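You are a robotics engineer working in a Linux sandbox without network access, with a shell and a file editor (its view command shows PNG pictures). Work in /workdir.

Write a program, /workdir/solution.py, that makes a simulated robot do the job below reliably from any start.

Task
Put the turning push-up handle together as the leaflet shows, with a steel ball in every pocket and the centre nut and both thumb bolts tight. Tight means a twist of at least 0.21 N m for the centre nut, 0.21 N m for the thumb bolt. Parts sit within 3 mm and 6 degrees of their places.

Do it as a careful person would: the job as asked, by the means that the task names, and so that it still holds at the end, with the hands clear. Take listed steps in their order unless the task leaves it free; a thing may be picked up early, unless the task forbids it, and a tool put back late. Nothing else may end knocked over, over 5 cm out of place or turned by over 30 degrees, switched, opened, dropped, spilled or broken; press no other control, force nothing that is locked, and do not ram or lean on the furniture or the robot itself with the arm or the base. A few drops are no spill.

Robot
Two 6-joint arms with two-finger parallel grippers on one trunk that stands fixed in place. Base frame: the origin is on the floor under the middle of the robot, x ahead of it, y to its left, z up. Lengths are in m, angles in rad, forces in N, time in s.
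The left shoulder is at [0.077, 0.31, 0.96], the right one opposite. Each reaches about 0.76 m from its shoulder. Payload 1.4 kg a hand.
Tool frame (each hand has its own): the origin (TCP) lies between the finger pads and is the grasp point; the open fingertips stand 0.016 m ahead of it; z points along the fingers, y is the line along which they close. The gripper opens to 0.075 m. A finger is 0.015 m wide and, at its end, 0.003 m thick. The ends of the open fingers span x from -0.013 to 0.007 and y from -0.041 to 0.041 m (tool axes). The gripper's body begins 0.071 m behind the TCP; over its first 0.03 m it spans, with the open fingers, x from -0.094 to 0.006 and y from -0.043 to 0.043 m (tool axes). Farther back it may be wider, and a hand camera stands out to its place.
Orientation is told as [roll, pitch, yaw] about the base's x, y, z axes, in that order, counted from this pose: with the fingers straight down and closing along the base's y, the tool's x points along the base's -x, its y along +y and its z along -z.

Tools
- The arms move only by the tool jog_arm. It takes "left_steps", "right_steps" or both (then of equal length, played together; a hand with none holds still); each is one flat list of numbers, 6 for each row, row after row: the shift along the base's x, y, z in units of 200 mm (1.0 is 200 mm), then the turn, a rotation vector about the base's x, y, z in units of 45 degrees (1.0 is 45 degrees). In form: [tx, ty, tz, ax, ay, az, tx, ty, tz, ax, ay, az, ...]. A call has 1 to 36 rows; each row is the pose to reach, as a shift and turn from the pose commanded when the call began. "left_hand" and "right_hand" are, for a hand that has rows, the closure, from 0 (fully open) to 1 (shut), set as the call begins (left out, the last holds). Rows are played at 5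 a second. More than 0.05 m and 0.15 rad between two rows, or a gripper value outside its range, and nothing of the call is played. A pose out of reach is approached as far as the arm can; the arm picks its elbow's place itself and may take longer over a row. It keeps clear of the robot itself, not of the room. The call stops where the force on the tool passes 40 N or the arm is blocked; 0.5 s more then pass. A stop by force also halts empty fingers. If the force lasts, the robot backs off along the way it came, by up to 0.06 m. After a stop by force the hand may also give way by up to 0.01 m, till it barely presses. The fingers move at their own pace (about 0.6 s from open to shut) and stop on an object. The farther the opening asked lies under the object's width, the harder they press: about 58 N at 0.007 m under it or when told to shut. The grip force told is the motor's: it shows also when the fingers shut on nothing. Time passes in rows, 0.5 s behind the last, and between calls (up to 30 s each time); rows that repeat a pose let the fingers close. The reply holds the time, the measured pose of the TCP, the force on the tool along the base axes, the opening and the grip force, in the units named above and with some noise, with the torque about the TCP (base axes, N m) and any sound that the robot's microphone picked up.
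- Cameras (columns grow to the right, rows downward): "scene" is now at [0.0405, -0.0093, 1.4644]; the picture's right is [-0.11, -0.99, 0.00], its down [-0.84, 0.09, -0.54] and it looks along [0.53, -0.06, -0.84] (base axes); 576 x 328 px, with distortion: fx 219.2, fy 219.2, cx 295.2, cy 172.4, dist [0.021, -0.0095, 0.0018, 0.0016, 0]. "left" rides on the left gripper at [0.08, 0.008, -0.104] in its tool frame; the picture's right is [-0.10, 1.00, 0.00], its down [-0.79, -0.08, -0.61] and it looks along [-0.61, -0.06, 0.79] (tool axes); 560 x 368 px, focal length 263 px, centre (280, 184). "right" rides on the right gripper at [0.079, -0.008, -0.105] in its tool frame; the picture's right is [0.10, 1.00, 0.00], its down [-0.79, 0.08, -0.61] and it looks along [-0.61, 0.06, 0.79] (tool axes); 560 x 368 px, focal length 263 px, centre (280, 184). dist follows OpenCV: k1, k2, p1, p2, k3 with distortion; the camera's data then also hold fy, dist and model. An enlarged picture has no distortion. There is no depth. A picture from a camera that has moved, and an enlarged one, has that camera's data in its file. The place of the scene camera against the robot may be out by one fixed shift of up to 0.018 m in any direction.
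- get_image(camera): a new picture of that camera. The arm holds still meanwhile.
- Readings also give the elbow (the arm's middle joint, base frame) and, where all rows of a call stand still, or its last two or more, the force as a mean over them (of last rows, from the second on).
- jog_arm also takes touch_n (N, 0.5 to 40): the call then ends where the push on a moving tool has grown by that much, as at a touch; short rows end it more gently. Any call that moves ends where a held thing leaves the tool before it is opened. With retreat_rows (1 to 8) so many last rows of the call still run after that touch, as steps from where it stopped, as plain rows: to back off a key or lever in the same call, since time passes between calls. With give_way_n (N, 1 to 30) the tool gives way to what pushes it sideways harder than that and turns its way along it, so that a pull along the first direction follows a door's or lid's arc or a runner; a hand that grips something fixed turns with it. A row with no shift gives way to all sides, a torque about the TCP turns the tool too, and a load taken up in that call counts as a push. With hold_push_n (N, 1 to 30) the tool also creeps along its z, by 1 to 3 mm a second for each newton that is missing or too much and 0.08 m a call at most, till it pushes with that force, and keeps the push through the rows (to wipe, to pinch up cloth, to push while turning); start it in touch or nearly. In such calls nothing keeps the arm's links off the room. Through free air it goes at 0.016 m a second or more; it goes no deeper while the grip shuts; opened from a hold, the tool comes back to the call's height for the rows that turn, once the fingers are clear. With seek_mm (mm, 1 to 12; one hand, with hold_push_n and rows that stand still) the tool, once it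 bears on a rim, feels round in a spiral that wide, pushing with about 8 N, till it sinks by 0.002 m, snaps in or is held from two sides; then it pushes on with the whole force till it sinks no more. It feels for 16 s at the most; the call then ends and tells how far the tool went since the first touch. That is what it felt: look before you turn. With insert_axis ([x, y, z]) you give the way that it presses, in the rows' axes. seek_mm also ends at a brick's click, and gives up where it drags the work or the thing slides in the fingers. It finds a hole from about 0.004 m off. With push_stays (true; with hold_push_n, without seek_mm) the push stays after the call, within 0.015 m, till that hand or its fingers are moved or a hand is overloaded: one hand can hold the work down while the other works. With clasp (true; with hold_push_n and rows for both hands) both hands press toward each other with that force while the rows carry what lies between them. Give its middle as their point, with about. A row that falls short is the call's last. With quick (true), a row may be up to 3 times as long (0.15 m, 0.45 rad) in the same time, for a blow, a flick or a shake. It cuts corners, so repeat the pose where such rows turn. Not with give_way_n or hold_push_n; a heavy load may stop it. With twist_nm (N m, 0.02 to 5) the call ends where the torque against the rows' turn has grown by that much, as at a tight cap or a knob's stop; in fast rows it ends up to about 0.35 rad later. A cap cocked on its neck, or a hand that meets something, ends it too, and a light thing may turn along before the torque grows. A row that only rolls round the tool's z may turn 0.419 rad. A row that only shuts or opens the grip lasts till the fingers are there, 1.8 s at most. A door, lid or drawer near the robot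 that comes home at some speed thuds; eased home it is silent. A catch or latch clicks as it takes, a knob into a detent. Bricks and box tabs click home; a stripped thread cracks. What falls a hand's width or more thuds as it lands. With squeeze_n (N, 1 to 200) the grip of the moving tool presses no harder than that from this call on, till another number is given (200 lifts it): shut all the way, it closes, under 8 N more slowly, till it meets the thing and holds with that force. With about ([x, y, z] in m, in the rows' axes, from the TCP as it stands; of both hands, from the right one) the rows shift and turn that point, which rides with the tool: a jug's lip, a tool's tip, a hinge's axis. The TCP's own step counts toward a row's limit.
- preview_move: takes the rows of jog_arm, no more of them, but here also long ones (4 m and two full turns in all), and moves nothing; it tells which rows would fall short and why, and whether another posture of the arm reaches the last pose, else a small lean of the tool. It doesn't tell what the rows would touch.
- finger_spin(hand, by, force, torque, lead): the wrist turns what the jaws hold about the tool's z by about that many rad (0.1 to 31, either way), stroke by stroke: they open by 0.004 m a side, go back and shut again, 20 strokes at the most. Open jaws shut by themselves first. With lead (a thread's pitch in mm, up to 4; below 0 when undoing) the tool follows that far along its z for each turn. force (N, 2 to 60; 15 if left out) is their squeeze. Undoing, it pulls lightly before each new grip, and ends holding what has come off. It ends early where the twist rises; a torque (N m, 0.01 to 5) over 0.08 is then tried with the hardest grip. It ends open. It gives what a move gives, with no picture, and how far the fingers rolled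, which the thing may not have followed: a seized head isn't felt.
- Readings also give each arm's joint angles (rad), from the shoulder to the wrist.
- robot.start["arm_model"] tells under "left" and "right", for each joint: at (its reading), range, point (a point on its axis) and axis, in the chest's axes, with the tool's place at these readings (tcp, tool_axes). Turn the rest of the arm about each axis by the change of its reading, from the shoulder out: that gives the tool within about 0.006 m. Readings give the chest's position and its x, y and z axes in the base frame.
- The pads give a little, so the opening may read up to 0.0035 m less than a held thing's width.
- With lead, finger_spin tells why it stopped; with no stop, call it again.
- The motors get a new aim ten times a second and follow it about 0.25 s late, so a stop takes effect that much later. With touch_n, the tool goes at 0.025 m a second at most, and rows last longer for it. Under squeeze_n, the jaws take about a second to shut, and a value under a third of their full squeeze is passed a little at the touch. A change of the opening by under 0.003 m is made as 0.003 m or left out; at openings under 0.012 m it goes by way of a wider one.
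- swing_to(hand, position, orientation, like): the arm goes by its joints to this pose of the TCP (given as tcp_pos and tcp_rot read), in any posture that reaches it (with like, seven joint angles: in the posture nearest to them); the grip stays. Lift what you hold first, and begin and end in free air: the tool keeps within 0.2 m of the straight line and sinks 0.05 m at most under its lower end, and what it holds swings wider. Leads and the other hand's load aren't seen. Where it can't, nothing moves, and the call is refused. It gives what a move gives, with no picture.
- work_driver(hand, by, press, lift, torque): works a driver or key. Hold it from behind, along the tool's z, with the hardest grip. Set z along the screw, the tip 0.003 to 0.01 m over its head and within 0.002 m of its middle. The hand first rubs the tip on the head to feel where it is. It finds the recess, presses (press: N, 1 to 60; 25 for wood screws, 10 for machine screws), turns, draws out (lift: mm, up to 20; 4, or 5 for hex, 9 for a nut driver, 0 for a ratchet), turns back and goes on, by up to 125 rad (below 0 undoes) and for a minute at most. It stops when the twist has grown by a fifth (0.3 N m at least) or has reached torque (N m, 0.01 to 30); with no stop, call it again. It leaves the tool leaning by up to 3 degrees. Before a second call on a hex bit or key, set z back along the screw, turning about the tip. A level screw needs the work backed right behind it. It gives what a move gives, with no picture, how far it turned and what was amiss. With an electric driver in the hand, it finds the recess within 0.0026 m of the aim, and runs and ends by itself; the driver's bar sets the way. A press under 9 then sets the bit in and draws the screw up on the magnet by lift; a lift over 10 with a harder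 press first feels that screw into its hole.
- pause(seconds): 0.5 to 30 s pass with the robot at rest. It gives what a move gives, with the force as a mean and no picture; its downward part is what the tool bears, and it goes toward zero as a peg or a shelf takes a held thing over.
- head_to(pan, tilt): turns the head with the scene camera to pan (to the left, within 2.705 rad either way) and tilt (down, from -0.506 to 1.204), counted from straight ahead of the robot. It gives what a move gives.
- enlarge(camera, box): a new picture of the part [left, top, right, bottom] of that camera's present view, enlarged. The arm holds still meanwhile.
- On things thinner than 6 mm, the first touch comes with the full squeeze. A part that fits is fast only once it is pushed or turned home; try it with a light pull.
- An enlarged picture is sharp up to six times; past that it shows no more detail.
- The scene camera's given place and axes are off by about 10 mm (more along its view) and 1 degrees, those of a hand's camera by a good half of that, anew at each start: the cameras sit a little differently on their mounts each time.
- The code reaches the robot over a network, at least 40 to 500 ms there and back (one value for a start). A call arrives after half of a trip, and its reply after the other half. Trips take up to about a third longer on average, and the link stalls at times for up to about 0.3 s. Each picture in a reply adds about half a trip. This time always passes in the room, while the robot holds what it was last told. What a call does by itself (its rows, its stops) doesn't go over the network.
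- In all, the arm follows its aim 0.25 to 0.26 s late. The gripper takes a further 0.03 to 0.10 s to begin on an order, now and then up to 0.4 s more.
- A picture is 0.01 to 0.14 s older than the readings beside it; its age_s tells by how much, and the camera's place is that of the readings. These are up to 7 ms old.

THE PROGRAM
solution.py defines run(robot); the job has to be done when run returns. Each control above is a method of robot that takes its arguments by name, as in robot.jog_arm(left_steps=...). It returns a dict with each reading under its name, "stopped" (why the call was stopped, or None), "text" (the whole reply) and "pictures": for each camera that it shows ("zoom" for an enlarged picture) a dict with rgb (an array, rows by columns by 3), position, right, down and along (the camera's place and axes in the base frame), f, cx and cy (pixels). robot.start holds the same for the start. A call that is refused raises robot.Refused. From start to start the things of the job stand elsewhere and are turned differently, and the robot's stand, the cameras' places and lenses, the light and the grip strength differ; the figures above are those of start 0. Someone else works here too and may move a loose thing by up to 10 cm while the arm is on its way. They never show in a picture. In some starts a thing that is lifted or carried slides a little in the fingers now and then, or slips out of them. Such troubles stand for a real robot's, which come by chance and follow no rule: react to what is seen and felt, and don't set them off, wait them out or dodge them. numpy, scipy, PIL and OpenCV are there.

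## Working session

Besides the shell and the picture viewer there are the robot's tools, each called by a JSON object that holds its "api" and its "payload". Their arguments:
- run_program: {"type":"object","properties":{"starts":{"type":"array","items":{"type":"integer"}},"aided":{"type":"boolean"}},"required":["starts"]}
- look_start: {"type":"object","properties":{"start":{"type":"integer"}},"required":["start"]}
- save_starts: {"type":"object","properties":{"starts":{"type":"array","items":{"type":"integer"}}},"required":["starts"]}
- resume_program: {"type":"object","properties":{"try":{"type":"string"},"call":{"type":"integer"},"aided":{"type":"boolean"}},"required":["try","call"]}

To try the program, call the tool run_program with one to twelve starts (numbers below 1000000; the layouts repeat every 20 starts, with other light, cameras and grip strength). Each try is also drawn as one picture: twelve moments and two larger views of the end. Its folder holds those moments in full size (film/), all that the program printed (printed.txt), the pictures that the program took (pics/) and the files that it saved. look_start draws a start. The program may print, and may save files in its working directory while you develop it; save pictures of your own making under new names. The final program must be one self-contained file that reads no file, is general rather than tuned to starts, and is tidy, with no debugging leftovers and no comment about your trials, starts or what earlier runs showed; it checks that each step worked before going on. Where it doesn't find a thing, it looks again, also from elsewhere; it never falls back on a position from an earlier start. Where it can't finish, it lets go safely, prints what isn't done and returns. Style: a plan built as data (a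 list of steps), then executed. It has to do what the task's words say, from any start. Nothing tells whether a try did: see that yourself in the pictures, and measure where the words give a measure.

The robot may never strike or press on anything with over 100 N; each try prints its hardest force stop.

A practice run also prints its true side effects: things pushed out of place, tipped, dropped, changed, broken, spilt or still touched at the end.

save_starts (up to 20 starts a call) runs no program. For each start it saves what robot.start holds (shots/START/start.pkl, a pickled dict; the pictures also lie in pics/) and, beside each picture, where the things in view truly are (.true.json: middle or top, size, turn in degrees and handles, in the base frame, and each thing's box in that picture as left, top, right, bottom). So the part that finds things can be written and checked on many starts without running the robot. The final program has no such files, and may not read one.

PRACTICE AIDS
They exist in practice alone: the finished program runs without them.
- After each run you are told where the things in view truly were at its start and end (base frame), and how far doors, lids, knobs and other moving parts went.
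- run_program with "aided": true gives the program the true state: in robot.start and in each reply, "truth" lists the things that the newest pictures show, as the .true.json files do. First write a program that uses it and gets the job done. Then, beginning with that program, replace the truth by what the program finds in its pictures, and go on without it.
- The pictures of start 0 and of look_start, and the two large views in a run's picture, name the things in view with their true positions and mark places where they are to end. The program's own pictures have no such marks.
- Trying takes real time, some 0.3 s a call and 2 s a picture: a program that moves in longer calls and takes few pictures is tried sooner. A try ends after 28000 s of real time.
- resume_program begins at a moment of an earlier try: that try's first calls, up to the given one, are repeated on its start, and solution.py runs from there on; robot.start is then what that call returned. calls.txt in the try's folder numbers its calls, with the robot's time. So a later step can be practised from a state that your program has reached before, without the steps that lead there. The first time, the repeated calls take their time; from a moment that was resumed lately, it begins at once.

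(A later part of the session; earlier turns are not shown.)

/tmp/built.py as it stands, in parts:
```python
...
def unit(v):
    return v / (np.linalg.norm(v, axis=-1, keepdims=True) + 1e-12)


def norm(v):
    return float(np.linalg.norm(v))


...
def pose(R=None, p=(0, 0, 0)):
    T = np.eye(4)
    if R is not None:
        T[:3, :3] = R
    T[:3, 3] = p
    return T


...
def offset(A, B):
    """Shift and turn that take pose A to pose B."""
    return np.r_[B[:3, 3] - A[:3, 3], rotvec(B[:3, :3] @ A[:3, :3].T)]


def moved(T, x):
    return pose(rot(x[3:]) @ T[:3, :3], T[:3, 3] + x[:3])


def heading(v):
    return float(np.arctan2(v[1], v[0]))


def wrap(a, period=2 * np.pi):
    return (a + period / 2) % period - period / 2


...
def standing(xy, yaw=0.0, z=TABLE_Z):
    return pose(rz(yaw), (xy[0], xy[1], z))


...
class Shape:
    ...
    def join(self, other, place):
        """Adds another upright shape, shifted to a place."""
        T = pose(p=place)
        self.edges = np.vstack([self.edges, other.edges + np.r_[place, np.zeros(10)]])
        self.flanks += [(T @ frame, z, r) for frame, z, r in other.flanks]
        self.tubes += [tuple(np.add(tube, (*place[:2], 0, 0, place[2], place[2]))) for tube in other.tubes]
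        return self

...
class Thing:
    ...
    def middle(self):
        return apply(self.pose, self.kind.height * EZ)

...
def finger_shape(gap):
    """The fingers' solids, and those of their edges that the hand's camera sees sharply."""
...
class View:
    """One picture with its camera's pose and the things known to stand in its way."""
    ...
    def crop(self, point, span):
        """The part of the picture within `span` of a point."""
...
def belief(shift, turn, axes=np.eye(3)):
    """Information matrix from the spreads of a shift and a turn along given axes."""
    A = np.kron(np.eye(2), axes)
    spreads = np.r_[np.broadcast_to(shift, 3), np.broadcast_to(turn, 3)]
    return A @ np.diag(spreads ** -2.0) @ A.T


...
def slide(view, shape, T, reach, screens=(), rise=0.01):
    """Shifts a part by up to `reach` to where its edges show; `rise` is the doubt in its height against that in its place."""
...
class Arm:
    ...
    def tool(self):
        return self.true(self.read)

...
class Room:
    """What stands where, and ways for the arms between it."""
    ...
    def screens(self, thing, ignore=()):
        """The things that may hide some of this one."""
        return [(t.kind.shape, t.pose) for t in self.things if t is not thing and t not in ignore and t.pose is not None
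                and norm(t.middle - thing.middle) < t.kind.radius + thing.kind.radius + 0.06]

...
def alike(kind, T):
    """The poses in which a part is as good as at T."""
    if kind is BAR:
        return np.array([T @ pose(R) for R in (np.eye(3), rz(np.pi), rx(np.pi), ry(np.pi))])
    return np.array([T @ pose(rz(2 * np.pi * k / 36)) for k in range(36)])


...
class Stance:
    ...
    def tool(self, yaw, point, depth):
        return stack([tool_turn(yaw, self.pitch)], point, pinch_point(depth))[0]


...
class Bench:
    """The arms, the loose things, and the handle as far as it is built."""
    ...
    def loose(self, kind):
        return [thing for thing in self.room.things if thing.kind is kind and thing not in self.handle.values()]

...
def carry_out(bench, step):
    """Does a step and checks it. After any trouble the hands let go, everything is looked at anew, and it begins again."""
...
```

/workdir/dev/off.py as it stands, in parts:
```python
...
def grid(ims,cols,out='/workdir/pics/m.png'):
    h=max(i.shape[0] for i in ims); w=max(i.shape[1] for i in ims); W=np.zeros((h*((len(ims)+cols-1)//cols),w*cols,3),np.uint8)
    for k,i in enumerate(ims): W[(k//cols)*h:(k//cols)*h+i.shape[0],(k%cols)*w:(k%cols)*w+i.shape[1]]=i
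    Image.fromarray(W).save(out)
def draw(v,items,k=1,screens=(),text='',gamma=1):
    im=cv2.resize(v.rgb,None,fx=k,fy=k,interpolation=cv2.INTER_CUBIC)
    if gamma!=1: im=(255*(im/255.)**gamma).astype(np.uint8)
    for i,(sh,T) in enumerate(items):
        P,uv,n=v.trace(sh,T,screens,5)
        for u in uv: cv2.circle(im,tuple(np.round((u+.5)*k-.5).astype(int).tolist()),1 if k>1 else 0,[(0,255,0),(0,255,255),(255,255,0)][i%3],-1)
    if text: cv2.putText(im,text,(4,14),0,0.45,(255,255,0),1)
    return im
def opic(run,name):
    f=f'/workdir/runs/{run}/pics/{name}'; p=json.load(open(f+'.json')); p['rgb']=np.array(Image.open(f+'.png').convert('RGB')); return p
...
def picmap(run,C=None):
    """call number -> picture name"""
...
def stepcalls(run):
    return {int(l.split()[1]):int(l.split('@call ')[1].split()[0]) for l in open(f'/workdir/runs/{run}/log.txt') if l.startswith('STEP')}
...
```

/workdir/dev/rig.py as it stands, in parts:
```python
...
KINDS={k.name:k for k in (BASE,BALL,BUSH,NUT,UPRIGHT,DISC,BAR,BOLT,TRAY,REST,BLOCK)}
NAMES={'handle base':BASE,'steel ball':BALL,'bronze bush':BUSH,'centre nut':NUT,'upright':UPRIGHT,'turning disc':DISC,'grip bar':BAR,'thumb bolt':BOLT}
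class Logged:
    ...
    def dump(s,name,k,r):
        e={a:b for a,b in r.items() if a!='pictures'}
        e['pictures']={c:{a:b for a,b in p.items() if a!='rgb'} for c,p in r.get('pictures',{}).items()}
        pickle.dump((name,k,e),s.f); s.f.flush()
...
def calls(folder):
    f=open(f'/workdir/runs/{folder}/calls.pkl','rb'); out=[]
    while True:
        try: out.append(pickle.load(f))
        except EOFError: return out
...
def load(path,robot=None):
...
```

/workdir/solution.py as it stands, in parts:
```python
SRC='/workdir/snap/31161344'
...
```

```bash
cd /workdir; grep -n "def search" -A22 src/*.py | cut -d- -f3- ; cat > dev/t51.py <<'E'
exec(open('/workdir/dev/off.py').read())
ims=[]
for s in (8,18,14,15,7,19):
    run=f'056_start{s}'; v=View(pickle.load(open(f'runs/{run}/map.pkl','rb'))); b=load(f'runs/{run}/step1.pkl')
    for t in b.loose(BAR):
        v.camera=b.head_error@v.camera
        c=v.crop(t.middle,.13); im=draw(c,[(t.kind.shape,t.pose)]+[(o.kind.shape,o.pose) for o in b.room.things if o.kind in FIXTURES],k=2,text=f'{s} z{t.middle[2]:.3f} roll{np.degrees(np.arctan2(t.pose[2,1],t.pose[2,2])):.0f}',gamma=.6); ims.append(im[:560,:560])
grid(ims,3)
E
python dev/t51.py; grep -h "take bar\|loose bar" runs/051_start*/log.txt runs/056_start{0,2,7,11,12,16,17,19}/log.txt | cut -c1-100
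```

```text
src/g_calibrate.py:70:def search(view, thing, reach, prior, screens=(), turns=(0.0,), rise=0.25):
    """The best fit of a thing that may be up to `reach` from where it is believed to be."""
    shape, starts = thing.kind.shape, []
    for turn in turns:
        starts.append(slide(view, shape, thing.pose @ pose(rz(turn)), reach, screens, rise))
    starts = [T for T, _ in sorted(starts, key=lambda start: -start[1])[:2]]
    fits = [fit([view], shape, T, prior, screens=screens, spreads=spreads) for T in starts for spreads in (WIDE, WIDE[3:])]
    return max(fits, key=lambda found: found.quality)


def calibrate(room, arm, base, fixed, count=7):
    """Looks at the base from postures that differ as much as can be."""
    arm.assume(np.zeros(18))
    arm.open_to(FULL_GAP)
    calibration, visited = Calibration(arm), []
    for attempt in range(2 * count):
        tools = room.vantages(arm, base.middle, 0.11 if attempt < 2 else 0.085, 0.04 if attempt < 2 else 0.025)
        if not len(tools):
            tools = room.vantages(arm, base.middle, 0.15)
        q = arm.joints(tools)
        if visited:
            apart = np.min([np.linalg.norm((q - seen) * (2, 1, 1, 1, 1.5, 0.8), axis=1) for seen in visited], 0)
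            choice = np.argmax(np.minimum(apart, 1.4) - 0.1 * abs(q - visited[-1]).max(1))
 take bar [ 0.663 -0.185  0.756] right cost 2.57 [21, 11] [30. 41.] 0
  loose bar 0.93 185 [ -2.1   2.4   1.5   0.8   3.1 -10.9]
  loose bar 0.94 201 [-0.1 -0.1  0.3  3.7 16.6  0.8]
 take bar [ 0.341 -0.104  0.756] left cost 1.1 [10, 20] [32.5 46.5] 0
  loose bar 0.86 240 [ 0.5  0.8 -0.5 12.  51.1 -3.1]
  loose bar 0.82 287 [ 0.9  0.7  0.   8.2 10.3  4.1]
 take bar [ 0.651 -0.258  0.756] right cost 2.25 [21, 11] [30. 41.] 0
  loose bar 0.95 235 [  -2.5   -1.7    1.5  -73.2 -414.4   55.1]
  loose bar 0.91 277 [ 0.1 -1.7  0.1  1.  -3.5 -2.2]
 take bar [ 0.646 -0.265  0.756] right cost 3.26 [32, 30] [32.5 46.5] 0
  loose bar 0.75 264 [-1.3 -4.4  2.5  7.1 21.4 55.2]
  loose bar 0.63 287 [ 2.3  0.9 -1.8  3.1 10.2 -3.7]
 take bar [ 0.745 -0.213  0.756] right cost 3.76 [46, 46] [30. 41.] 0
  loose bar 0.66 224 [ 3.  -0.7  2.4  3.   2.8 -1.1]
  loose bar 0.92 53 [ 2.3  1.2 -0.3  4.9  4.9  8.6]
 take bar [ 0.427 -0.058  0.756] left cost 1.08 [14, 14] [32.5 46.5] 0
  loose bar 0.8 233 [ -2.3  -2.6   1.5 161.4  31.9  -1.9]
  loose bar 0.7 237 [ -0.4  -0.8  -0.7 -13.   -4.5   2.3]
 take bar [ 0.68  -0.283  0.756] right cost 3.5 [28, 22] [30. 41.] 0
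  loose bar 0.95 276 [ 3.3  0.   2.8 -1.1  8.9 74.6]
  loose bar 0.95 329 [-0.3 -1.4  0.5 -0.2  3.9 -1.2]
 take bar [ 0.452 -0.262  0.756] right cost 1.51 [22, 28] [32.5 46.5] 0
  loose bar 0.79 269 [ -2.4   1.    1.3 -76.1  -8.4  17. ]
  loose bar 0.8 269 [ -0.7   0.1  -0.  -21.9  -4.2   0.7]
 take bar [ 0.57  -0.17   0.756] right cost 2.0 [31, 30] [32.5 46.5] 0
  loose bar 0.73 262 [ 0.7 -1.7  1.6  1.6 11.3 53.9]
  loose bar 0.66 250 [  0.   -1.8   0.6   4.3  -4.9 -13.5]
 take bar [ 0.473 -0.078  0.762] right cost 0.66 [20, 20] [32.5 46.5] 0
  loose bar 0.95 208 [-0.5  0.8 -0.8  0.5 11.7 -0.8]
  loose bar 0.94 275 [-0.2 -0.6  0.2 -0.8 10.6 -0.1]
 take bar [ 0.625 -0.038  0.756] right cost 3.72 [46, 46] [30. 41.] 0
  loose bar 0.84 262 [ -5.3  -1.4   0.6 -13.4  -2.1  -0.6]
  loose bar 0.88 392 [  1.5  -2.3   0.9  11.9 -17.8  -2.3]
 take bar [ 0.327 -0.048  0.756] left cost 1.02 [10, 20] [32.5 46.5] 0
  loose bar 0.81 205 [ -2.8   0.3   1.9   1.1  30.6 -20.4]
  loose bar 0.77 286 [-0.6 -0.3  0.  -2.7  8.7  1.5]
 take bar [ 0.556 -0.069  0.762] left cost 2.26 [41, 41] [32.5 46.5] 0
  loose bar 0.97 264 [ 2.9 -2.4  0.5 -7.1 22.4  1.6]
  loose bar 0.92 334 [-0.3 -0.6 -0.4 -2.2  2.  -0.7]
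 take bar [ 0.703 -0.387  0.756] right cost 2.64 [36, 36] [30. 41.] 0
  loose bar 0.77 217 [ 0.6 -7.5  2.8 -8.4 -3.9 -7.7]
  loose bar 0.8 234 [ 1.8  3.  -0.3  3.4  1.1  4.2]
 take bar [ 0.39  -0.434  0.756] right cost 0.59 [10, 10] [32.5 46.5] 0
  loose bar 0.78 164 [ -3.1  -1.3   0.1 162.7 -83.6  -1.9]
  loose bar 0.74 204 [-0.7  0.6 -0.9  9.1 -2.3 -0.7]
 take bar [ 0.683 -0.216  0.756] right cost 3.41 [34, 34] [30. 41.] 0
  loose bar 0.98 236 [   1.8   -0.5    1.8 -236.2 -368.   -51.3]
  loose bar 0.96 369 [-0.1 -0.6  0.1 -6.3  0.1 -0.8]
 take bar [0.37  0.035 0.756] left cost 1.06 [10, 20] [32.5 46.5] 0
  loose bar 0.66 205 [ -5.    1.9  -1.1 162.1  69.2  19.2]
  loose bar 0.64 244 [   5.6    2.7    0.7 -627.6 -287.9    6.3]
 take bar [0.426 0.476 0.756] left cost 1.04 [10, 20] [32.5 46.5] 0
  loose bar 0.83 237 [  -0.    -4.     0.7   -5.7  -15.7 -103.3]
  loose bar 0.85 276 [ -0.2   0.2   2.5 102.7  24.3   6. ]
 take bar [ 0.584 -0.27   0.762] right cost 0.56 [10, 10] [32.5 46.5] 0
  loose bar 0.92 216 [-0.5 -1.2  1.  -1.3 47.4 -5.8]
  loose bar 0.92 251 [ 0.  -0.5 -0.1  0.   1.5 -1.6]
 take bar [ 0.705 -0.344  0.756] right cost 2.46 [40, 40] [32.5 46.5] 0
  loose bar 0.95 234 [ -3.5  -6.8   3.  -23.8  -3.9 -13.1]
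  loose bar 0.94 342 [-0.1 -2.7  0.1 -1.8 -3.  -4.3]
 take bar [ 0.57  -0.17   0.756] right cost 0.89 [10, 0] [30. 41.] 0
  loose bar 0.92 139 [-0.5  2.1  2.5 -2.5 17.1 46.7]
  loose bar 0.92 172 [-0.6  1.6 -0.7  1.5  2.2  1.7]
 take bar [ 0.391 -0.122  0.756] left cost 0.5 [20, 20] [32.5 46.5] 0
  loose bar 0.74 225 [ -7.1  -0.    1.3 116.3 -53.7 -11.7]
  loose bar 0.72 333 [  0.7   0.5  -0.3 -69.3  24.9 -11. ]
 take bar [ 0.606 -0.149  0.756] right cost 1.66 [40, 40] [32.5 46.5] 0
  loose bar 0.95 276 [  1.1  -2.4   1.6 -18.6   4.4  -1. ]
  loose bar 0.93 272 [ 1.  -2.2 -0.1 -1.   0.1 -3.6]
 take bar [ 0.606 -0.149  0.756] right cost 2.55 [22, 28] [32.5 46.5] 0
  loose bar 0.77 228 [ -5.5   3.4   1.  -53.5  44.   10.8]
  loose bar 0.66 272 [ 1.2 -1.1 -1.1 14.8 -5.9 -2. ]
 take bar [ 0.744 -0.213  0.756] right cost 3.76 [46, 46] [30. 41.] 0
  loose bar 0.65 229 [ 2.8 -1.4  3.5 -1.5 -2.1 -1.2]
  loose bar 0.94 104 [ 1.6  1.  -0.2  7.5  6.2  1.8]
 take bar [ 0.447 -0.119  0.756] left cost 1.07 [30, 30] [32.5 46.5] 0
  loose bar 0.72 278 [  6.9  -1.7   3.6 -18.    0.1  -2.5]
  loose bar 0.65 295 [ -8.    2.1  -0.4 150.3 -23.   22.5]
 take bar [ 0.446 -0.382  0.756] right cost 0.7 [10, 10] [32.5 46.5] 0
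  loose bar 0.99 201 [ 1.2  4.   0.7 15.2 -0.8 50.3]
  loose bar 0.96 238 [-0.3  0.1  0.4  2.7  0.7  1. ]
 take bar [ 0.7   -0.309  0.756] right cost 3.92 [34, 34] [30. 41.] 0
  loose bar 0.95 266 [  6.3  -1.4   2.9 -11.4 -15.3   6.5]
  loose bar 0.98 281 [ 0.2  0.8 -0.   5.6  7.5 -0.2]
 take bar [ 0.391 -0.263  0.756] right cost 0.4 [10, 10] [32.5 46.5] 0
  loose bar 0.76 219 [  -6.     2.3   -0.6 -135.6  -23.1    5. ]
  loose bar 0.62 233 [ -1.3   0.8  -0.6 -10.1   1.   13.9]
 take bar [ 0.373 -0.437  0.756] right cost 0.21 [10, 10] [32.5 46.5] 0
  loose bar 0.95 233 [  2.   -2.1   1.4 -27.5  44.4   8.1]
  loose bar 0.94 237 [-0.5 -1.1 -0.2 -4.3  5.8 -2.8]
 take bar [ 0.653 -0.285  0.756] right cost 2.02 [31, 31] [32.5 46.5] 0
  loose bar 0.92 254 [  0.5  -2.3   2.1 -17.3  17.3   0.2]
  loose bar 0.95 324 [ 0.8 -3.7 -0.6 -6.3 -1.6 -5.7]
```

View /workdir/pics/m.png

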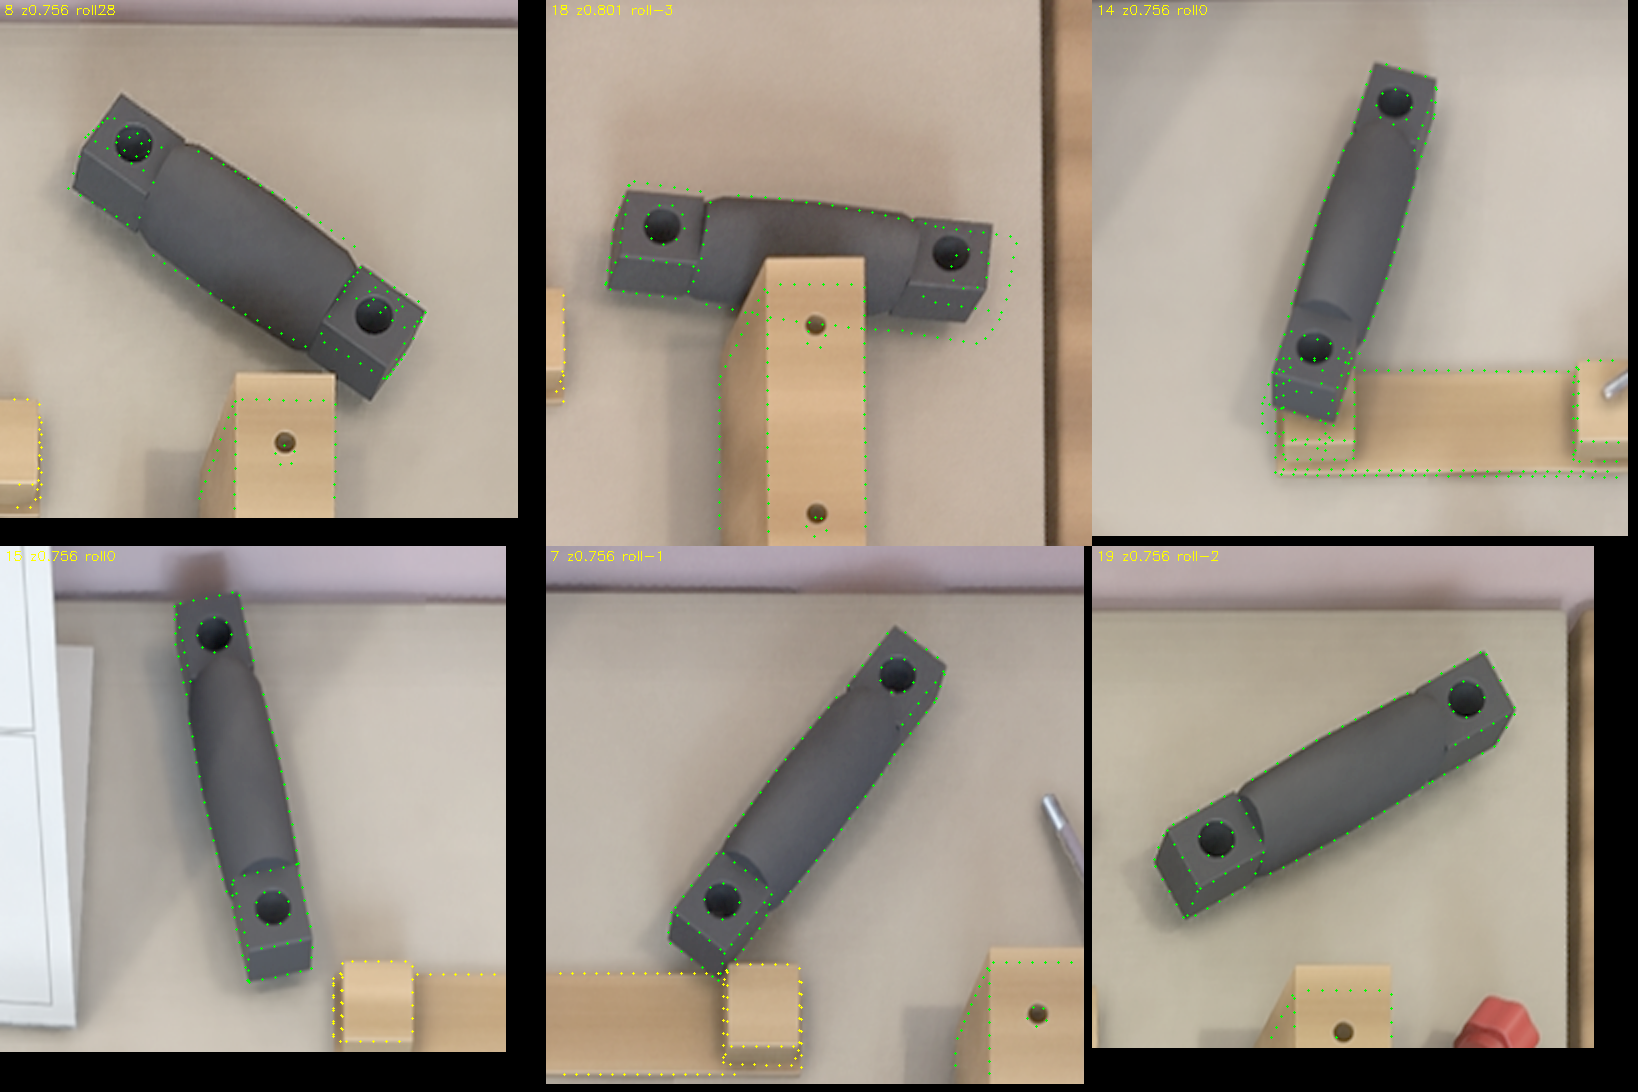

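```bash
cd /workdir; ls runs/051_start1 | grep -v step; grep -h SRC runs/051_start1/*.py 2>/dev/null; ls snap | tail -8; cat > dev/replay.py <<'E'
# usage: SRC=snapshot python dev/replay.py RUN step out : replays a step offline, collecting the pictures of loose and held things
exec(open('/workdir/dev/off.py').read())
import io,contextlib
class End(BaseException): pass
class Replay:
    Refused=RuntimeError
    def __init__(s,run,n): s.run=run; s.C=calls(run); s.PM=picmap(run,s.C); s.n=n; s.truth=[]; s.start=s.C[0][2]
    def __getattr__(s,name):
        def call(**k):
            s.n+=1
            if s.n>=len(s.C) or s.C[s.n][0]!=name: raise End()
            r=dict(s.C[s.n][2])
            if r.get('truth'): s.truth=r['truth']
            if s.n in s.PM: r['pictures']={c:opic(s.run,s.PM[s.n]) for c in r['pictures']}
            return r
        return call
def collect(run,steps):
    cases=[]; SC=stepcalls(run)
    for step in steps:
        if step not in SC: continue
        R=Replay(run,SC[step]); b=load(f'/workdir/runs/{run}/step{step}.pkl',R); last={}
        ov=Arm.view; sl=Bench.see_loose; sd=Bench.see_load
        def view(a,*x): v=ov(a,*x); last['v']=v; last['screens']=list(v.screens); return v
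        def rec(kind,arm,T,**more):
            v=last['v']; cases.append(dict(run=run,n=R.n,pic=R.PM[R.n],what=kind,camera=v.camera,tool=arm.tool,gap=arm.gap,pose=T,hand=arm.hand,
                 truth=[t for t in R.truth if NAMES.get(t['name']) is last['k']],kind=last['k'].name,others=[(t.kind.name,t.pose) for t in b.room.things if t.pose is not None and t is not last.get('t')],**more))
        def see_loose(s,arm,thing,reach):
            T=thing.pose; last['k']=thing.kind; last['t']=thing; st=arm.stand
            try: sl(s,arm,thing,reach)
            finally: now=arm.stand; arm.stand=st; rec('loose',arm,T,reach=reach); arm.stand=now
        def see_load(s,arm):
            g=arm.grip; last['k']=arm.load.kind; last['t']=None; n=R.n
            try: sd(s,arm)
            finally:
                if R.n>n: rec('load',arm,arm.tool@g,found=arm.held)
        Arm.view,Bench.see_loose,Bench.see_load=view,see_loose,see_load
        try:
            with contextlib.redirect_stdout(io.StringIO()): carry_out(b,PLAN[step])
        except End: print('ended early',run,step,R.n)
        Arm.view,Bench.see_loose,Bench.see_load=ov,sl,sd
    return cases
if 'replay' in sys.argv[0]:
    os.chdir('/tmp'); out=[]
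    for s in sys.argv[4:]: out+=collect(f'{sys.argv[1]}_start{s}',eval(sys.argv[2])); print(s,len(out),flush=True)
    pickle.dump(out,open('/workdir/dev/'+sys.argv[3],'wb'))
E
head -3 runs/051_start1/log.txt; grep STEP runs/051_start1/log.txt | sed -n 17p
```

```text
calls.pkl
calls.txt
film
film.png
log.txt
map.pkl
pics
printed.txt
solution.py
SRC='/workdir/snap/31063940'
31034132
31034145
31063940
31114722
31143203
31151848
31161344
before_ctx9
STEP 0 find the parts @call 0 t=0
  survey base [ 0.468 -0.005  0.752] weak {} missing [] built 1
STEP 1 calibrate the arms @call 17 t=88
STEP 16 put the bar on the uprights @call 597 t=1370
```

```bash
cd /workdir; export OMP_NUM_THREADS=1; (SRC=/workdir/snap/31161344 timeout 560 python dev/replay.py 056 '[17]' bar056.pkl 0 2 7 8 11 12 14 15 16 17 18 19 > /tmp/r1.txt 2>&1 &) ; SRC=/workdir/snap/31063940 timeout 560 python dev/replay.py 051 '[16]' bar051.pkl 1 2 3 4 5 6 8 9 10 11 13 2>&1 | tr '\n' ';'; sleep 20; cat /tmp/r1.txt | tr '\n' ';'
```

```text
1 11;2 20;3 27;4 37;5 44;6 58;8 77;9 84;10 93;11 103;13 116;0 12;2 24;7 62;
```

```bash
cd /workdir; for i in $(seq 50); do pgrep -f replay.py >/dev/null || break; sleep 10; done; cat /tmp/r1.txt | tr '\n' ';'; ls -la dev/bar05*.pkl; sed -n 60,137p src/b_shapes.py
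```

```text
0 12;2 24;7 62;8 71;11 88;12 95;14 108;15 120;16 132;17 139;18 146;19 155;-rw-r--r-- 1 agent agent 172914 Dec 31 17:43 dev/bar051.pkl
-rw-r--r-- 1 agent agent 253102 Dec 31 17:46 dev/bar056.pkl
        return self.hull(list(itertools.product(*span.T)))

    def star(self, radius, lobe, z0, z1):
        """Six-lobed knob with a lobe along x."""
        def outline(count):
            a = np.linspace(0, 2 * np.pi, count, endpoint=False)
            P = (radius + lobe * np.cos(6 * a))[:, None] * np.c_[np.cos(a), np.sin(a), 0 * a]
            return P, unit(np.roll(P, -1, 0) - np.roll(P, 1, 0))
        P, along = outline(216)
        self.edge(P + z1 * EZ, along, EZ, np.cross(along, EZ))
        self.edge(P + z0 * EZ, along, -EZ, np.cross(along, EZ))
        P, _ = outline(72)
        faces = np.cross(unit(np.roll(P, -1, 0) - P), EZ)
        for i in np.flatnonzero((np.arange(72) + 2) % 12 < 5):
            self.line(P[i] + (z0 + 0.001) * EZ, P[i] + (z1 - 0.001) * EZ, faces[i - 1], faces[i], True)
        self.tubes.append((0, 0, 0, radius - lobe, z0, z1))
        return self

    def join(self, other, place):
        """Adds another upright shape, shifted to a place."""
        T = pose(p=place)
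        self.edges = np.vstack([self.edges, other.edges + np.r_[place, np.zeros(10)]])
        self.flanks += [(T @ frame, z, r) for frame, z, r in other.flanks]
        self.tubes += [tuple(np.add(tube, (*place[:2], 0, 0, place[2], place[2]))) for tube in other.tubes]
        return self

    def outline(self, eye, spacing):
        """Points and tangents of the edges turned to an eye, about `spacing` apart."""
        stride = max(1, int(round(spacing / GRAIN)))
        E = self.edges[::stride]
        sight = eye - E[:, :3]
        front1, front2 = (sight * E[:, 6:9]).sum(1) >= 0, (sight * E[:, 9:12]).sum(1) >= 0
        E = E[np.where(E[:, 12] > 0, front1 != front2, front1 | front2)]
        points, tangents = [E[:, :3]], [E[:, 3:6]]
        for frame, z, r in self.flanks:
            e = apply(inv(frame), eye)
            slope, z, r = np.gradient(r, z)[::stride], z[::stride], r[::stride]
            cosine = (r + slope * (e[2] - z)) / max(np.hypot(e[0], e[1]), 1e-6)
            slope, z, r, cosine = (v[abs(cosine) < 0.98] for v in (slope, z, r, cosine))
            for side in (1, -1):
                a = heading(e) + side * np.arccos(cosine)
                points.append(apply(frame, np.c_[r * np.cos(a), r * np.sin(a), z]))
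                tangents.append(np.c_[slope * np.cos(a), slope * np.sin(a), 1 + 0 * a] @ frame[:3, :3].T)
        if self.sphere:
            sight, share = unit(eye), self.sphere / norm(eye)
            a = np.linspace(0, 2 * np.pi, max(24, 126 // stride), endpoint=False)
            out = np.c_[np.cos(a), np.sin(a), 0 * a] @ rot(swing(EZ, sight)).T
            points.append(self.sphere * (share * sight + np.sqrt(max(1 - share ** 2, 0)) * out))
            tangents.append(np.cross(sight, out))
        return np.vstack(points), np.vstack(tangents)

    def hides(self, eye, P, skin=0.0002):
        """Which of the points lie behind this part, seen from the eye."""
        reach = np.linalg.norm(P - eye, axis=1)
        D = (P - eye) / reach[:, None] + 1e-9
        hidden = np.zeros(len(P), bool)
        flat = D[:, 0] ** 2 + D[:, 1] ** 2
        for x, y, inner, outer, z0, z1 in self.tubes:
            ox, oy = eye[0] - x, eye[1] - y
            t0, t1 = (z0 + skin - eye[2]) / D[:, 2], (z1 - skin - eye[2]) / D[:, 2]
            mid = -(ox * D[:, 0] + oy * D[:, 1]) / flat
            half = np.sqrt(np.maximum(mid * mid - (ox * ox + oy * oy - (outer - skin) ** 2) / flat, 0))
            near = np.maximum(np.maximum(np.minimum(t0, t1), mid - half), 0)
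            far = np.minimum(np.minimum(np.maximum(t0, t1), mid + half), reach)
            through = far > near
            if inner:
                widest = np.maximum(*(np.hypot(ox + t * D[:, 0], oy + t * D[:, 1]) for t in (near, far)))
                through &= widest > inner + skin
            hidden |= through
        for planes in self.hulls:
            rate = D @ planes[:, :3].T + 1e-12
            t = -(planes[:, :3] @ eye + planes[:, 3] + skin) / rate
            near, far = np.where(rate < 0, t, 0).max(1), np.where(rate > 0, t, 9).min(1)
            hidden |= np.maximum(near, 0) < np.minimum(far, reach)
        if self.sphere:
            t = np.clip(-D @ eye, 0, reach)
            hidden |= np.linalg.norm(eye + t[:, None] * D, axis=1) < self.sphere - skin
        return hidden
```

```bash
cd /workdir; export OMP_NUM_THREADS=1; cat > dev/t52.py <<'E'
exec(open('/workdir/dev/off.py').read())
CASES=pickle.load(open('/workdir/dev/bar051.pkl','rb'))+pickle.load(open('/workdir/dev/bar056.pkl','rb'))
def case_view(c):
    v=View(opic(c['run'],c['pic']),c['camera'],[(finger_shape(c['gap'])[1],c['tool'])]); return v
def case_screens(c,thing):
    r=Room(); r.things=[Thing(KINDS[k],T) for k,T in c['others']]; return r.screens(thing)
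def exhaustive(c):
    v=case_view(c); thing=Thing(BAR,c['pose']); screens=case_screens(c,thing) if c['what']=='loose' else []
    P=c['pose']
    if c['what']=='loose' and c['truth']:
        t=c['truth'][0]; P=standing(t['centre'][:2],heading(P[:3,0])+wrap(np.radians(t['turn'])-heading(P[:3,0]),np.pi),t['centre'][2])
    else: P=pose(rz(heading(P[:3,0]))@ry(-np.arcsin(P[2,0])),P[:3,3])
    best=None; rng=np.random.default_rng(0); prior=belief(.006,(.3,.06,.08),P[:3,:3])
    for k in range(60):
        T=moved(P@pose(rx(rng.normal(0,.25))),np.r_[rng.normal(0,.005,3),rng.normal(0,.03,3)]) if k%3 or best is None else moved(best.pose,np.r_[rng.normal(0,.003,3),rng.normal(0,.03,3)])
        T,_=slide(v,BAR.shape,T,.008,screens,1.0); f=fit([v],BAR.shape,T,prior,P,screens)
        if best is None or f.quality>best.quality: best=f
        if best.quality>.92: break
    return v,best,screens,P
if 't52' in sys.argv[0]:
    ims=[]; out={}
    for i,c in enumerate(CASES):
        if c['what']!='loose' or i%2!=int(sys.argv[1]): continue
        v,f,sc,P=exhaustive(c); out[i]=f.pose,f.quality
    pickle.dump(out,open(f'/workdir/dev/bar_best{sys.argv[1]}.pkl','wb'))
E
python -c "
import pickle; C=pickle.load(open('/workdir/dev/bar056.pkl','rb')); print(C[0]['truth'])"; (timeout 550 python dev/t52.py 0 &) ; time timeout 550 python dev/t52.py 1
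```

```text
[{'name': 'grip bar', 'centre': [0.69, -0.342, 0.756], 'size': [0.14, 0.033, 0.033], 'yaw': 179.0, 'tilt': 0, 'foot_top_z': [0.74, 0.773]}]Traceback (most recent call last):
  File "/workdir/dev/t52.py", line 24, in <module>
    v,f,sc,P=exhaustive(c); out[i]=f.pose,f.quality
             ~~~~~~~~~~^^^
  File "/workdir/dev/t52.py", line 11, in exhaustive
    t=c['truth'][0]; P=standing(t['centre'][:2],heading(P[:3,0])+wrap(np.radians(t['turn'])-heading(P[:3,0]),np.pi),t['centre'][2])
                                                                                 ~^^^^^^^^
KeyError: 'turn'
Traceback (most recent call last):
  File "/workdir/dev/t52.py", line 24, in <module>
    v,f,sc,P=exhaustive(c); out[i]=f.pose,f.quality
             ~~~~~~~~~~^^^
  File "/workdir/dev/t52.py", line 11, in exhaustive
    t=c['truth'][0]; P=standing(t['centre'][:2],heading(P[:3,0])+wrap(np.radians(t['turn'])-heading(P[:3,0]),np.pi),t['centre'][2])
                                                                                 ~^^^^^^^^
KeyError: 'turn'

real	0m0.623s
user	0m0.565s
sys	0m0.044s
```

```bash
cd /workdir; export OMP_NUM_THREADS=1; sed -i "s/t\['turn'\]/t['yaw']/" dev/t52.py; (timeout 550 python dev/t52.py 0 &) ; time timeout 550 python dev/t52.py 1; sleep 15; cat > dev/t53.py <<'E'
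exec(open('/workdir/dev/t52.py').read())
B={}
for k in (0,1): B.update(pickle.load(open(f'/workdir/dev/bar_best{k}.pkl','rb')))
ims=[]
print(' '.join(f"{CASES[i]['run'][1:3]}/{CASES[i]['run'][9:]}:{q:.2f}" for i,(T,q) in sorted(B.items())))
for i,(T,q) in sorted(B.items()):
    c=CASES[i]
    if q<.85 and q>.3 and len(ims)<12 and i%2: 
        v=case_view(c); ims.append(draw(v,[(BAR.shape,T)],screens=case_screens(c,Thing(BAR,T)),text=f"{c['run']} {c['n']} q{q:.2f} roll{np.degrees(np.arctan2(T[2,1],T[2,2])):.0f}",gamma=.5))
grid(ims,3)
E
python dev/t53.py
```

```text
51/1:0.93 51/1:0.94 51/1:0.94 51/1:0.95 51/2:0.92 51/2:0.96 51/3:0.95 51/3:0.94 51/4:0.64 51/4:0.70 51/4:0.97 51/4:0.96 51/5:0.97 51/5:0.95 51/6:0.76 51/6:0.80 51/6:0.95 51/6:0.96 51/8:0.98 51/8:0.96 51/8:0.95 51/8:0.95 51/8:0.95 51/8:0.91 51/9:0.93 51/9:0.93 51/10:0.94 51/10:0.91 51/10:0.95 51/10:0.94 51/11:0.66 51/11:0.94 51/11:0.96 51/11:0.94 51/13:0.95 51/13:0.95 51/13:0.95 51/13:0.94 56/0:0.95 56/0:0.93 56/2:0.99 56/2:0.98 56/2:0.91 56/2:0.95 56/7:0.95 56/7:0.93 56/7:0.92 56/7:0.71 56/8:0.97 56/8:0.97 56/8:0.91 56/8:0.90 56/8:0.97 56/8:0.95 56/8:0.97 56/8:0.96 56/8:0.85 56/11:0.65 56/11:0.94 56/11:0.94 56/11:0.93 56/12:0.99 56/12:0.97 56/14:0.89 56/14:0.54 56/14:0.97 56/14:0.96 56/14:0.97 56/14:0.97 56/15:0.97 56/15:0.91 56/15:0.94 56/15:0.72 56/16:0.95 56/16:0.98 56/16:0.94 56/16:0.94 56/17:0.95 56/17:0.95 56/18:0.96 56/18:0.98 56/18:0.00 56/18:0.00 56/18:0.00 56/18:0.00 56/18:0.00 56/19:0.95 56/19:0.95
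real	0m18.247s
user	0m17.908s
sys	0m0.142s
```

View /workdir/pics/m.png

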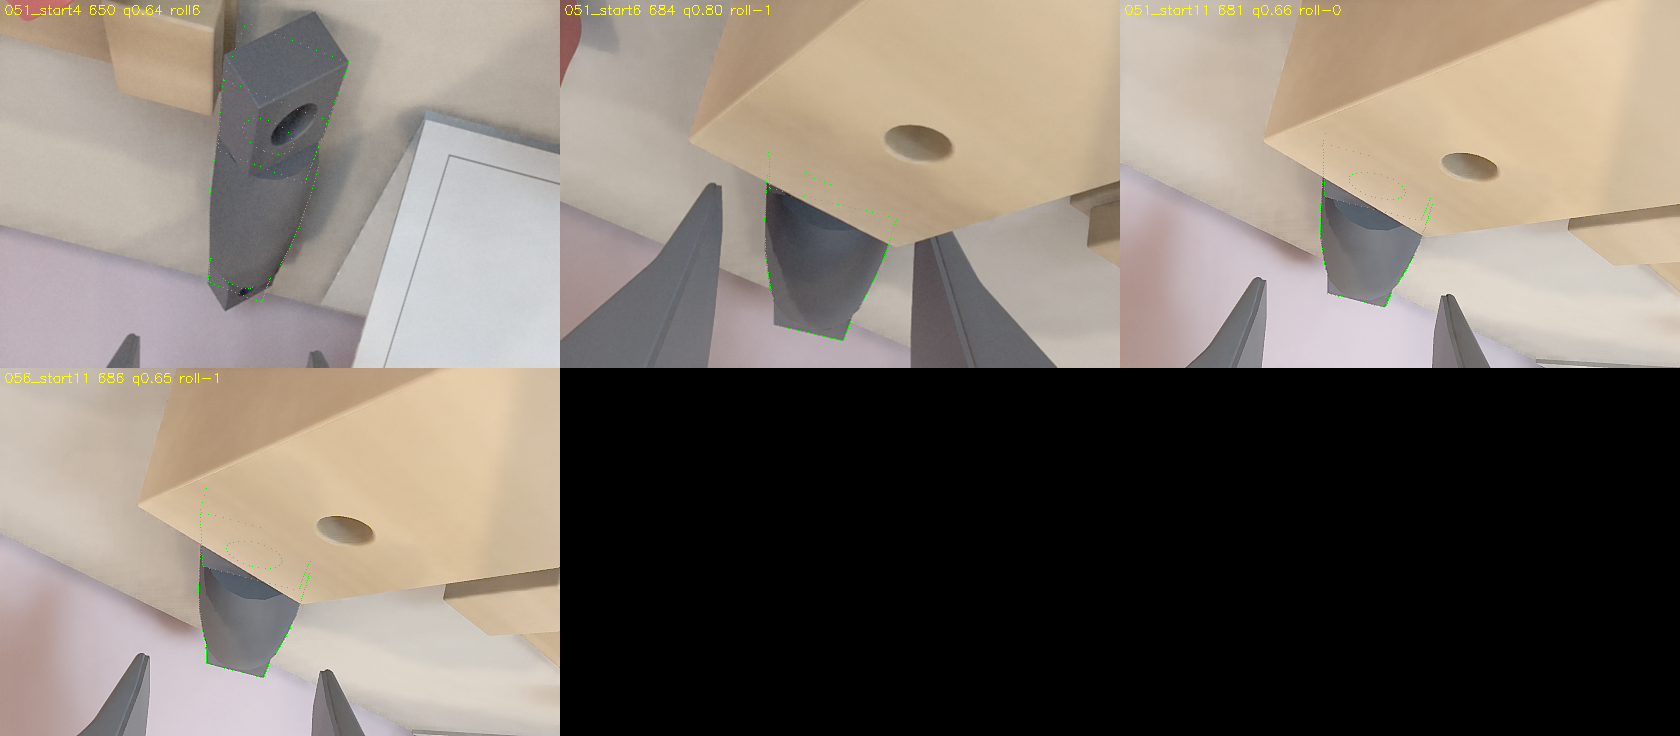

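```bash
cd /workdir; export OMP_NUM_THREADS=1; cat > dev/t54.py <<'E'
exec(open('/workdir/dev/t52.py').read())
B={}
for k in (0,1): B.update(pickle.load(open(f'/workdir/dev/bar_best{k}.pkl','rb')))
for i,(T,q) in sorted(B.items()):
    c=CASES[i]; P=c['pose']
    if q<.85: continue
    T=min(alike(BAR,T),key=lambda A:norm(offset(P,A)[3:])); x=offset(P,T); a=unit(P[:3,0]*(1,1,0)); F=np.array([a,np.cross(EZ,a),EZ])
    d=mm(F@x[:3]); r=(F@x[3:]/DEG).round(1)
    if abs(d).max()>5 or abs(r).max()>5 or abs(r[1])>1.5: print(c['run'][1:3],c['run'][9:],c['n'],c['reach'],d,r,'roll',round(np.degrees(np.arctan2(T[2,1],T[2,2]))),'tip',round(np.degrees(T[2,0]),1))
ims=[]
for s in (8,18,14,15,7,19,11,16):
    run=f'056_start{s}'; v=View(pickle.load(open(f'runs/{run}/map.pkl','rb'))); b=load(f'runs/{run}/step1.pkl')
    for t in b.loose(BLOCK):
        v.camera=b.head_error@v.camera
        c=v.crop(t.middle,.085); im=draw(c,[(t.kind.shape,t.pose)],k=2,text=f'{s} {t.middle}'); ims.append(im[:480,:420])
grid(ims,4)
E
python dev/t54.py
```

```text
51 1 625 0.018 [-1.2  0.3  1.2] [-4.4  2.1 -0.1] roll 26 tip -2.1
51 1 627 0.005 [-1.1  0.7  1.3] [0.4 1.6 0.3] roll 27 tip -1.9
51 2 641 0.018 [ 1.6 -0.1  1.4] [ 0.6 -3.9  3.2] roll -9 tip 3.8
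51 2 643 0.005 [ 3.5  0.  -0.5] [ 0.2 -3.8  0.1] roll -9 tip 3.9
51 4 671 0.018 [0.1 2.7 0.8] [ 2.   2.8 -1.5] roll 152 tip -2.8
51 4 673 0.005 [-0.3  0.3 -1.5] [ 0.3  2.9 -0.4] roll 152 tip -3.1
51 6 704 0.018 [-0.5 -2.8  1.2] [8.6 4.5 0.1] roll 9 tip -4.4
51 6 706 0.005 [1.6 0.  0.3] [-2.7  4.   0.6] roll 8 tip -4.2
51 8 663 0.018 [-0.1 -1.8  2. ] [-25.2   0.9  -2.8] roll 0 tip -0.2
51 8 686 0.018 [-3.1  3.5  0.2] [-37.9  -3.7  -0.8] roll -8 tip 3.7
51 8 688 0.005 [ 0.9 -0.1  1.4] [-47.7  -3.   -2.2] roll -8 tip 3.6
51 8 768 0.018 [-1.3 -3.5  1.7] [-0.  -2.9 -5.5] roll 153 tip 2.9
51 8 771 0.005 [ 0.  -0.1  1.4] [ 1.5 -1.8  0.4] roll 154 tip 2.6
51 10 641 0.018 [-1.9  2.1  1.2] [-24.1  -0.4   3.2] roll 0 tip -0.2
51 10 671 0.018 [-0.7  0.5  1.8] [ 1.2 -3.9  4. ] roll -10 tip 4.0
51 10 673 0.005 [ 3.7 -1.9 -0.6] [-0.  -3.7  0.8] roll -10 tip 4.0
51 11 702 0.018 [-1.6 -2.1  1.7] [ 9.  -3.4  0.9] roll 9 tip 3.5
51 11 704 0.005 [ 0.8 -0.6  0. ] [-0.6 -3.5  0.7] roll 9 tip 3.6
51 13 641 0.018 [-0.4  1.3  0.9] [-4.2 -2.3  0.1] roll 26 tip 2.3
51 13 643 0.005 [ 1.5  0.3 -0.3] [-0.1 -2.3 -0.7] roll 26 tip 2.4
56 0 632 0.018 [-3.4 -6.9  3. ] [-1.4 -0.2 -0.8] roll 0 tip 0.3
56 2 619 0.018 [ 0.1 -0.1  2.1] [ 1.  -3.1  3.1] roll -9 tip 3.0
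56 2 621 0.005 [-1.1  0.2 -1. ] [-0.4 -3.4  0.5] roll -9 tip 3.3
56 2 638 0.018 [-4.4 -2.9  1.4] [ 7.7 -4.  -0.4] roll 8 tip 3.9
56 2 641 0.005 [ 2.9  0.9 -0.2] [ 0.8 -4.   0.2] roll 8 tip 4.1
56 7 1053 0.018 [0.9 0.7 1.3] [ 2.9 -3.6  1.5] roll 9 tip 3.8
56 8 594 0.018 [86.7 -7.7  2.1] [ 8.2  4.3 -0.2] roll 9 tip -4.3
56 8 616 0.018 [-0.1 -3.1  2.6] [ 1.1  4.2 -3.8] roll 9 tip -4.2
56 8 618 0.005 [ 5.  -0.3 -0.1] [ 4.2  4.4 -0. ] roll 9 tip -4.3
56 8 640 0.018 [-0.4 -2.9  3.1] [ 2.1  4.5 -3.9] roll 10 tip -4.4
56 8 662 0.018 [-0.4 -3.8  2.4] [ 1.1  4.3 -3.9] roll 9 tip -4.2
56 8 684 0.018 [-1.  -3.8  2.5] [ 1.2  4.4 -3.9] roll 9 tip -4.3
56 8 706 0.018 [-0.2 -3.1  2.9] [ 1.1  4.3 -3.8] roll 9 tip -4.2
56 8 728 0.018 [-0.5 -3.3  2.4] [ 1.   4.4 -3.8] roll 8 tip -4.3
56 8 731 0.005 [8.8 0.3 0.3] [-10.2   3.7   1.9] roll 9 tip -4.5
56 11 708 0.018 [ 1.5 -1.   2.7] [ 7.6 -3.6  1. ] roll 8 tip 3.7
56 11 711 0.005 [-4.5  1.2 -0.9] [ 9.  -3.6  1.4] roll 8 tip 3.8
56 14 637 0.018 [-6.1  0.4  1.7] [ 1.9 -5.6  1.3] roll 2 tip 5.6
56 14 662 0.018 [-7.   1.4  3.2] [ 2.1 -5.5  1.4] roll 2 tip 5.5
56 14 664 0.005 [-7.   0.5  4.1] [-0.3 -5.3 -0.3] roll 2 tip 5.4
56 14 682 0.018 [-4.1 -2.5  2.1] [ 7.5 -4.   2.3] roll 7 tip 4.1
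56 14 685 0.005 [ 2.2 -1.   1.1] [ 0.8 -4.1 -0.4] roll 8 tip 4.3
56 15 733 0.018 [ 2.1 -2.6  2.3] [8.2 4.3 1.3] roll 8 tip -4.2
56 16 611 0.018 [ 1.7 -6.2  3. ] [-1.1  0.2  0.4] roll -1 tip -0.2
56 16 635 0.018 [ 0.1  3.2 -0.3] [-8.1  4.5  1.3] roll -8 tip -4.6
56 16 638 0.005 [ 5.5  1.1 -0. ] [-0.5  4.3  1. ] roll -8 tip -4.4
56 18 637 0.018 [ -8.3 -40.4 -43.3] [7.2 0.8 3.2] roll 1 tip -0.6
56 18 659 0.018 [-49.    3.5   2.4] [23.4 -0.4 -7. ] roll -180 tip -1.0
```

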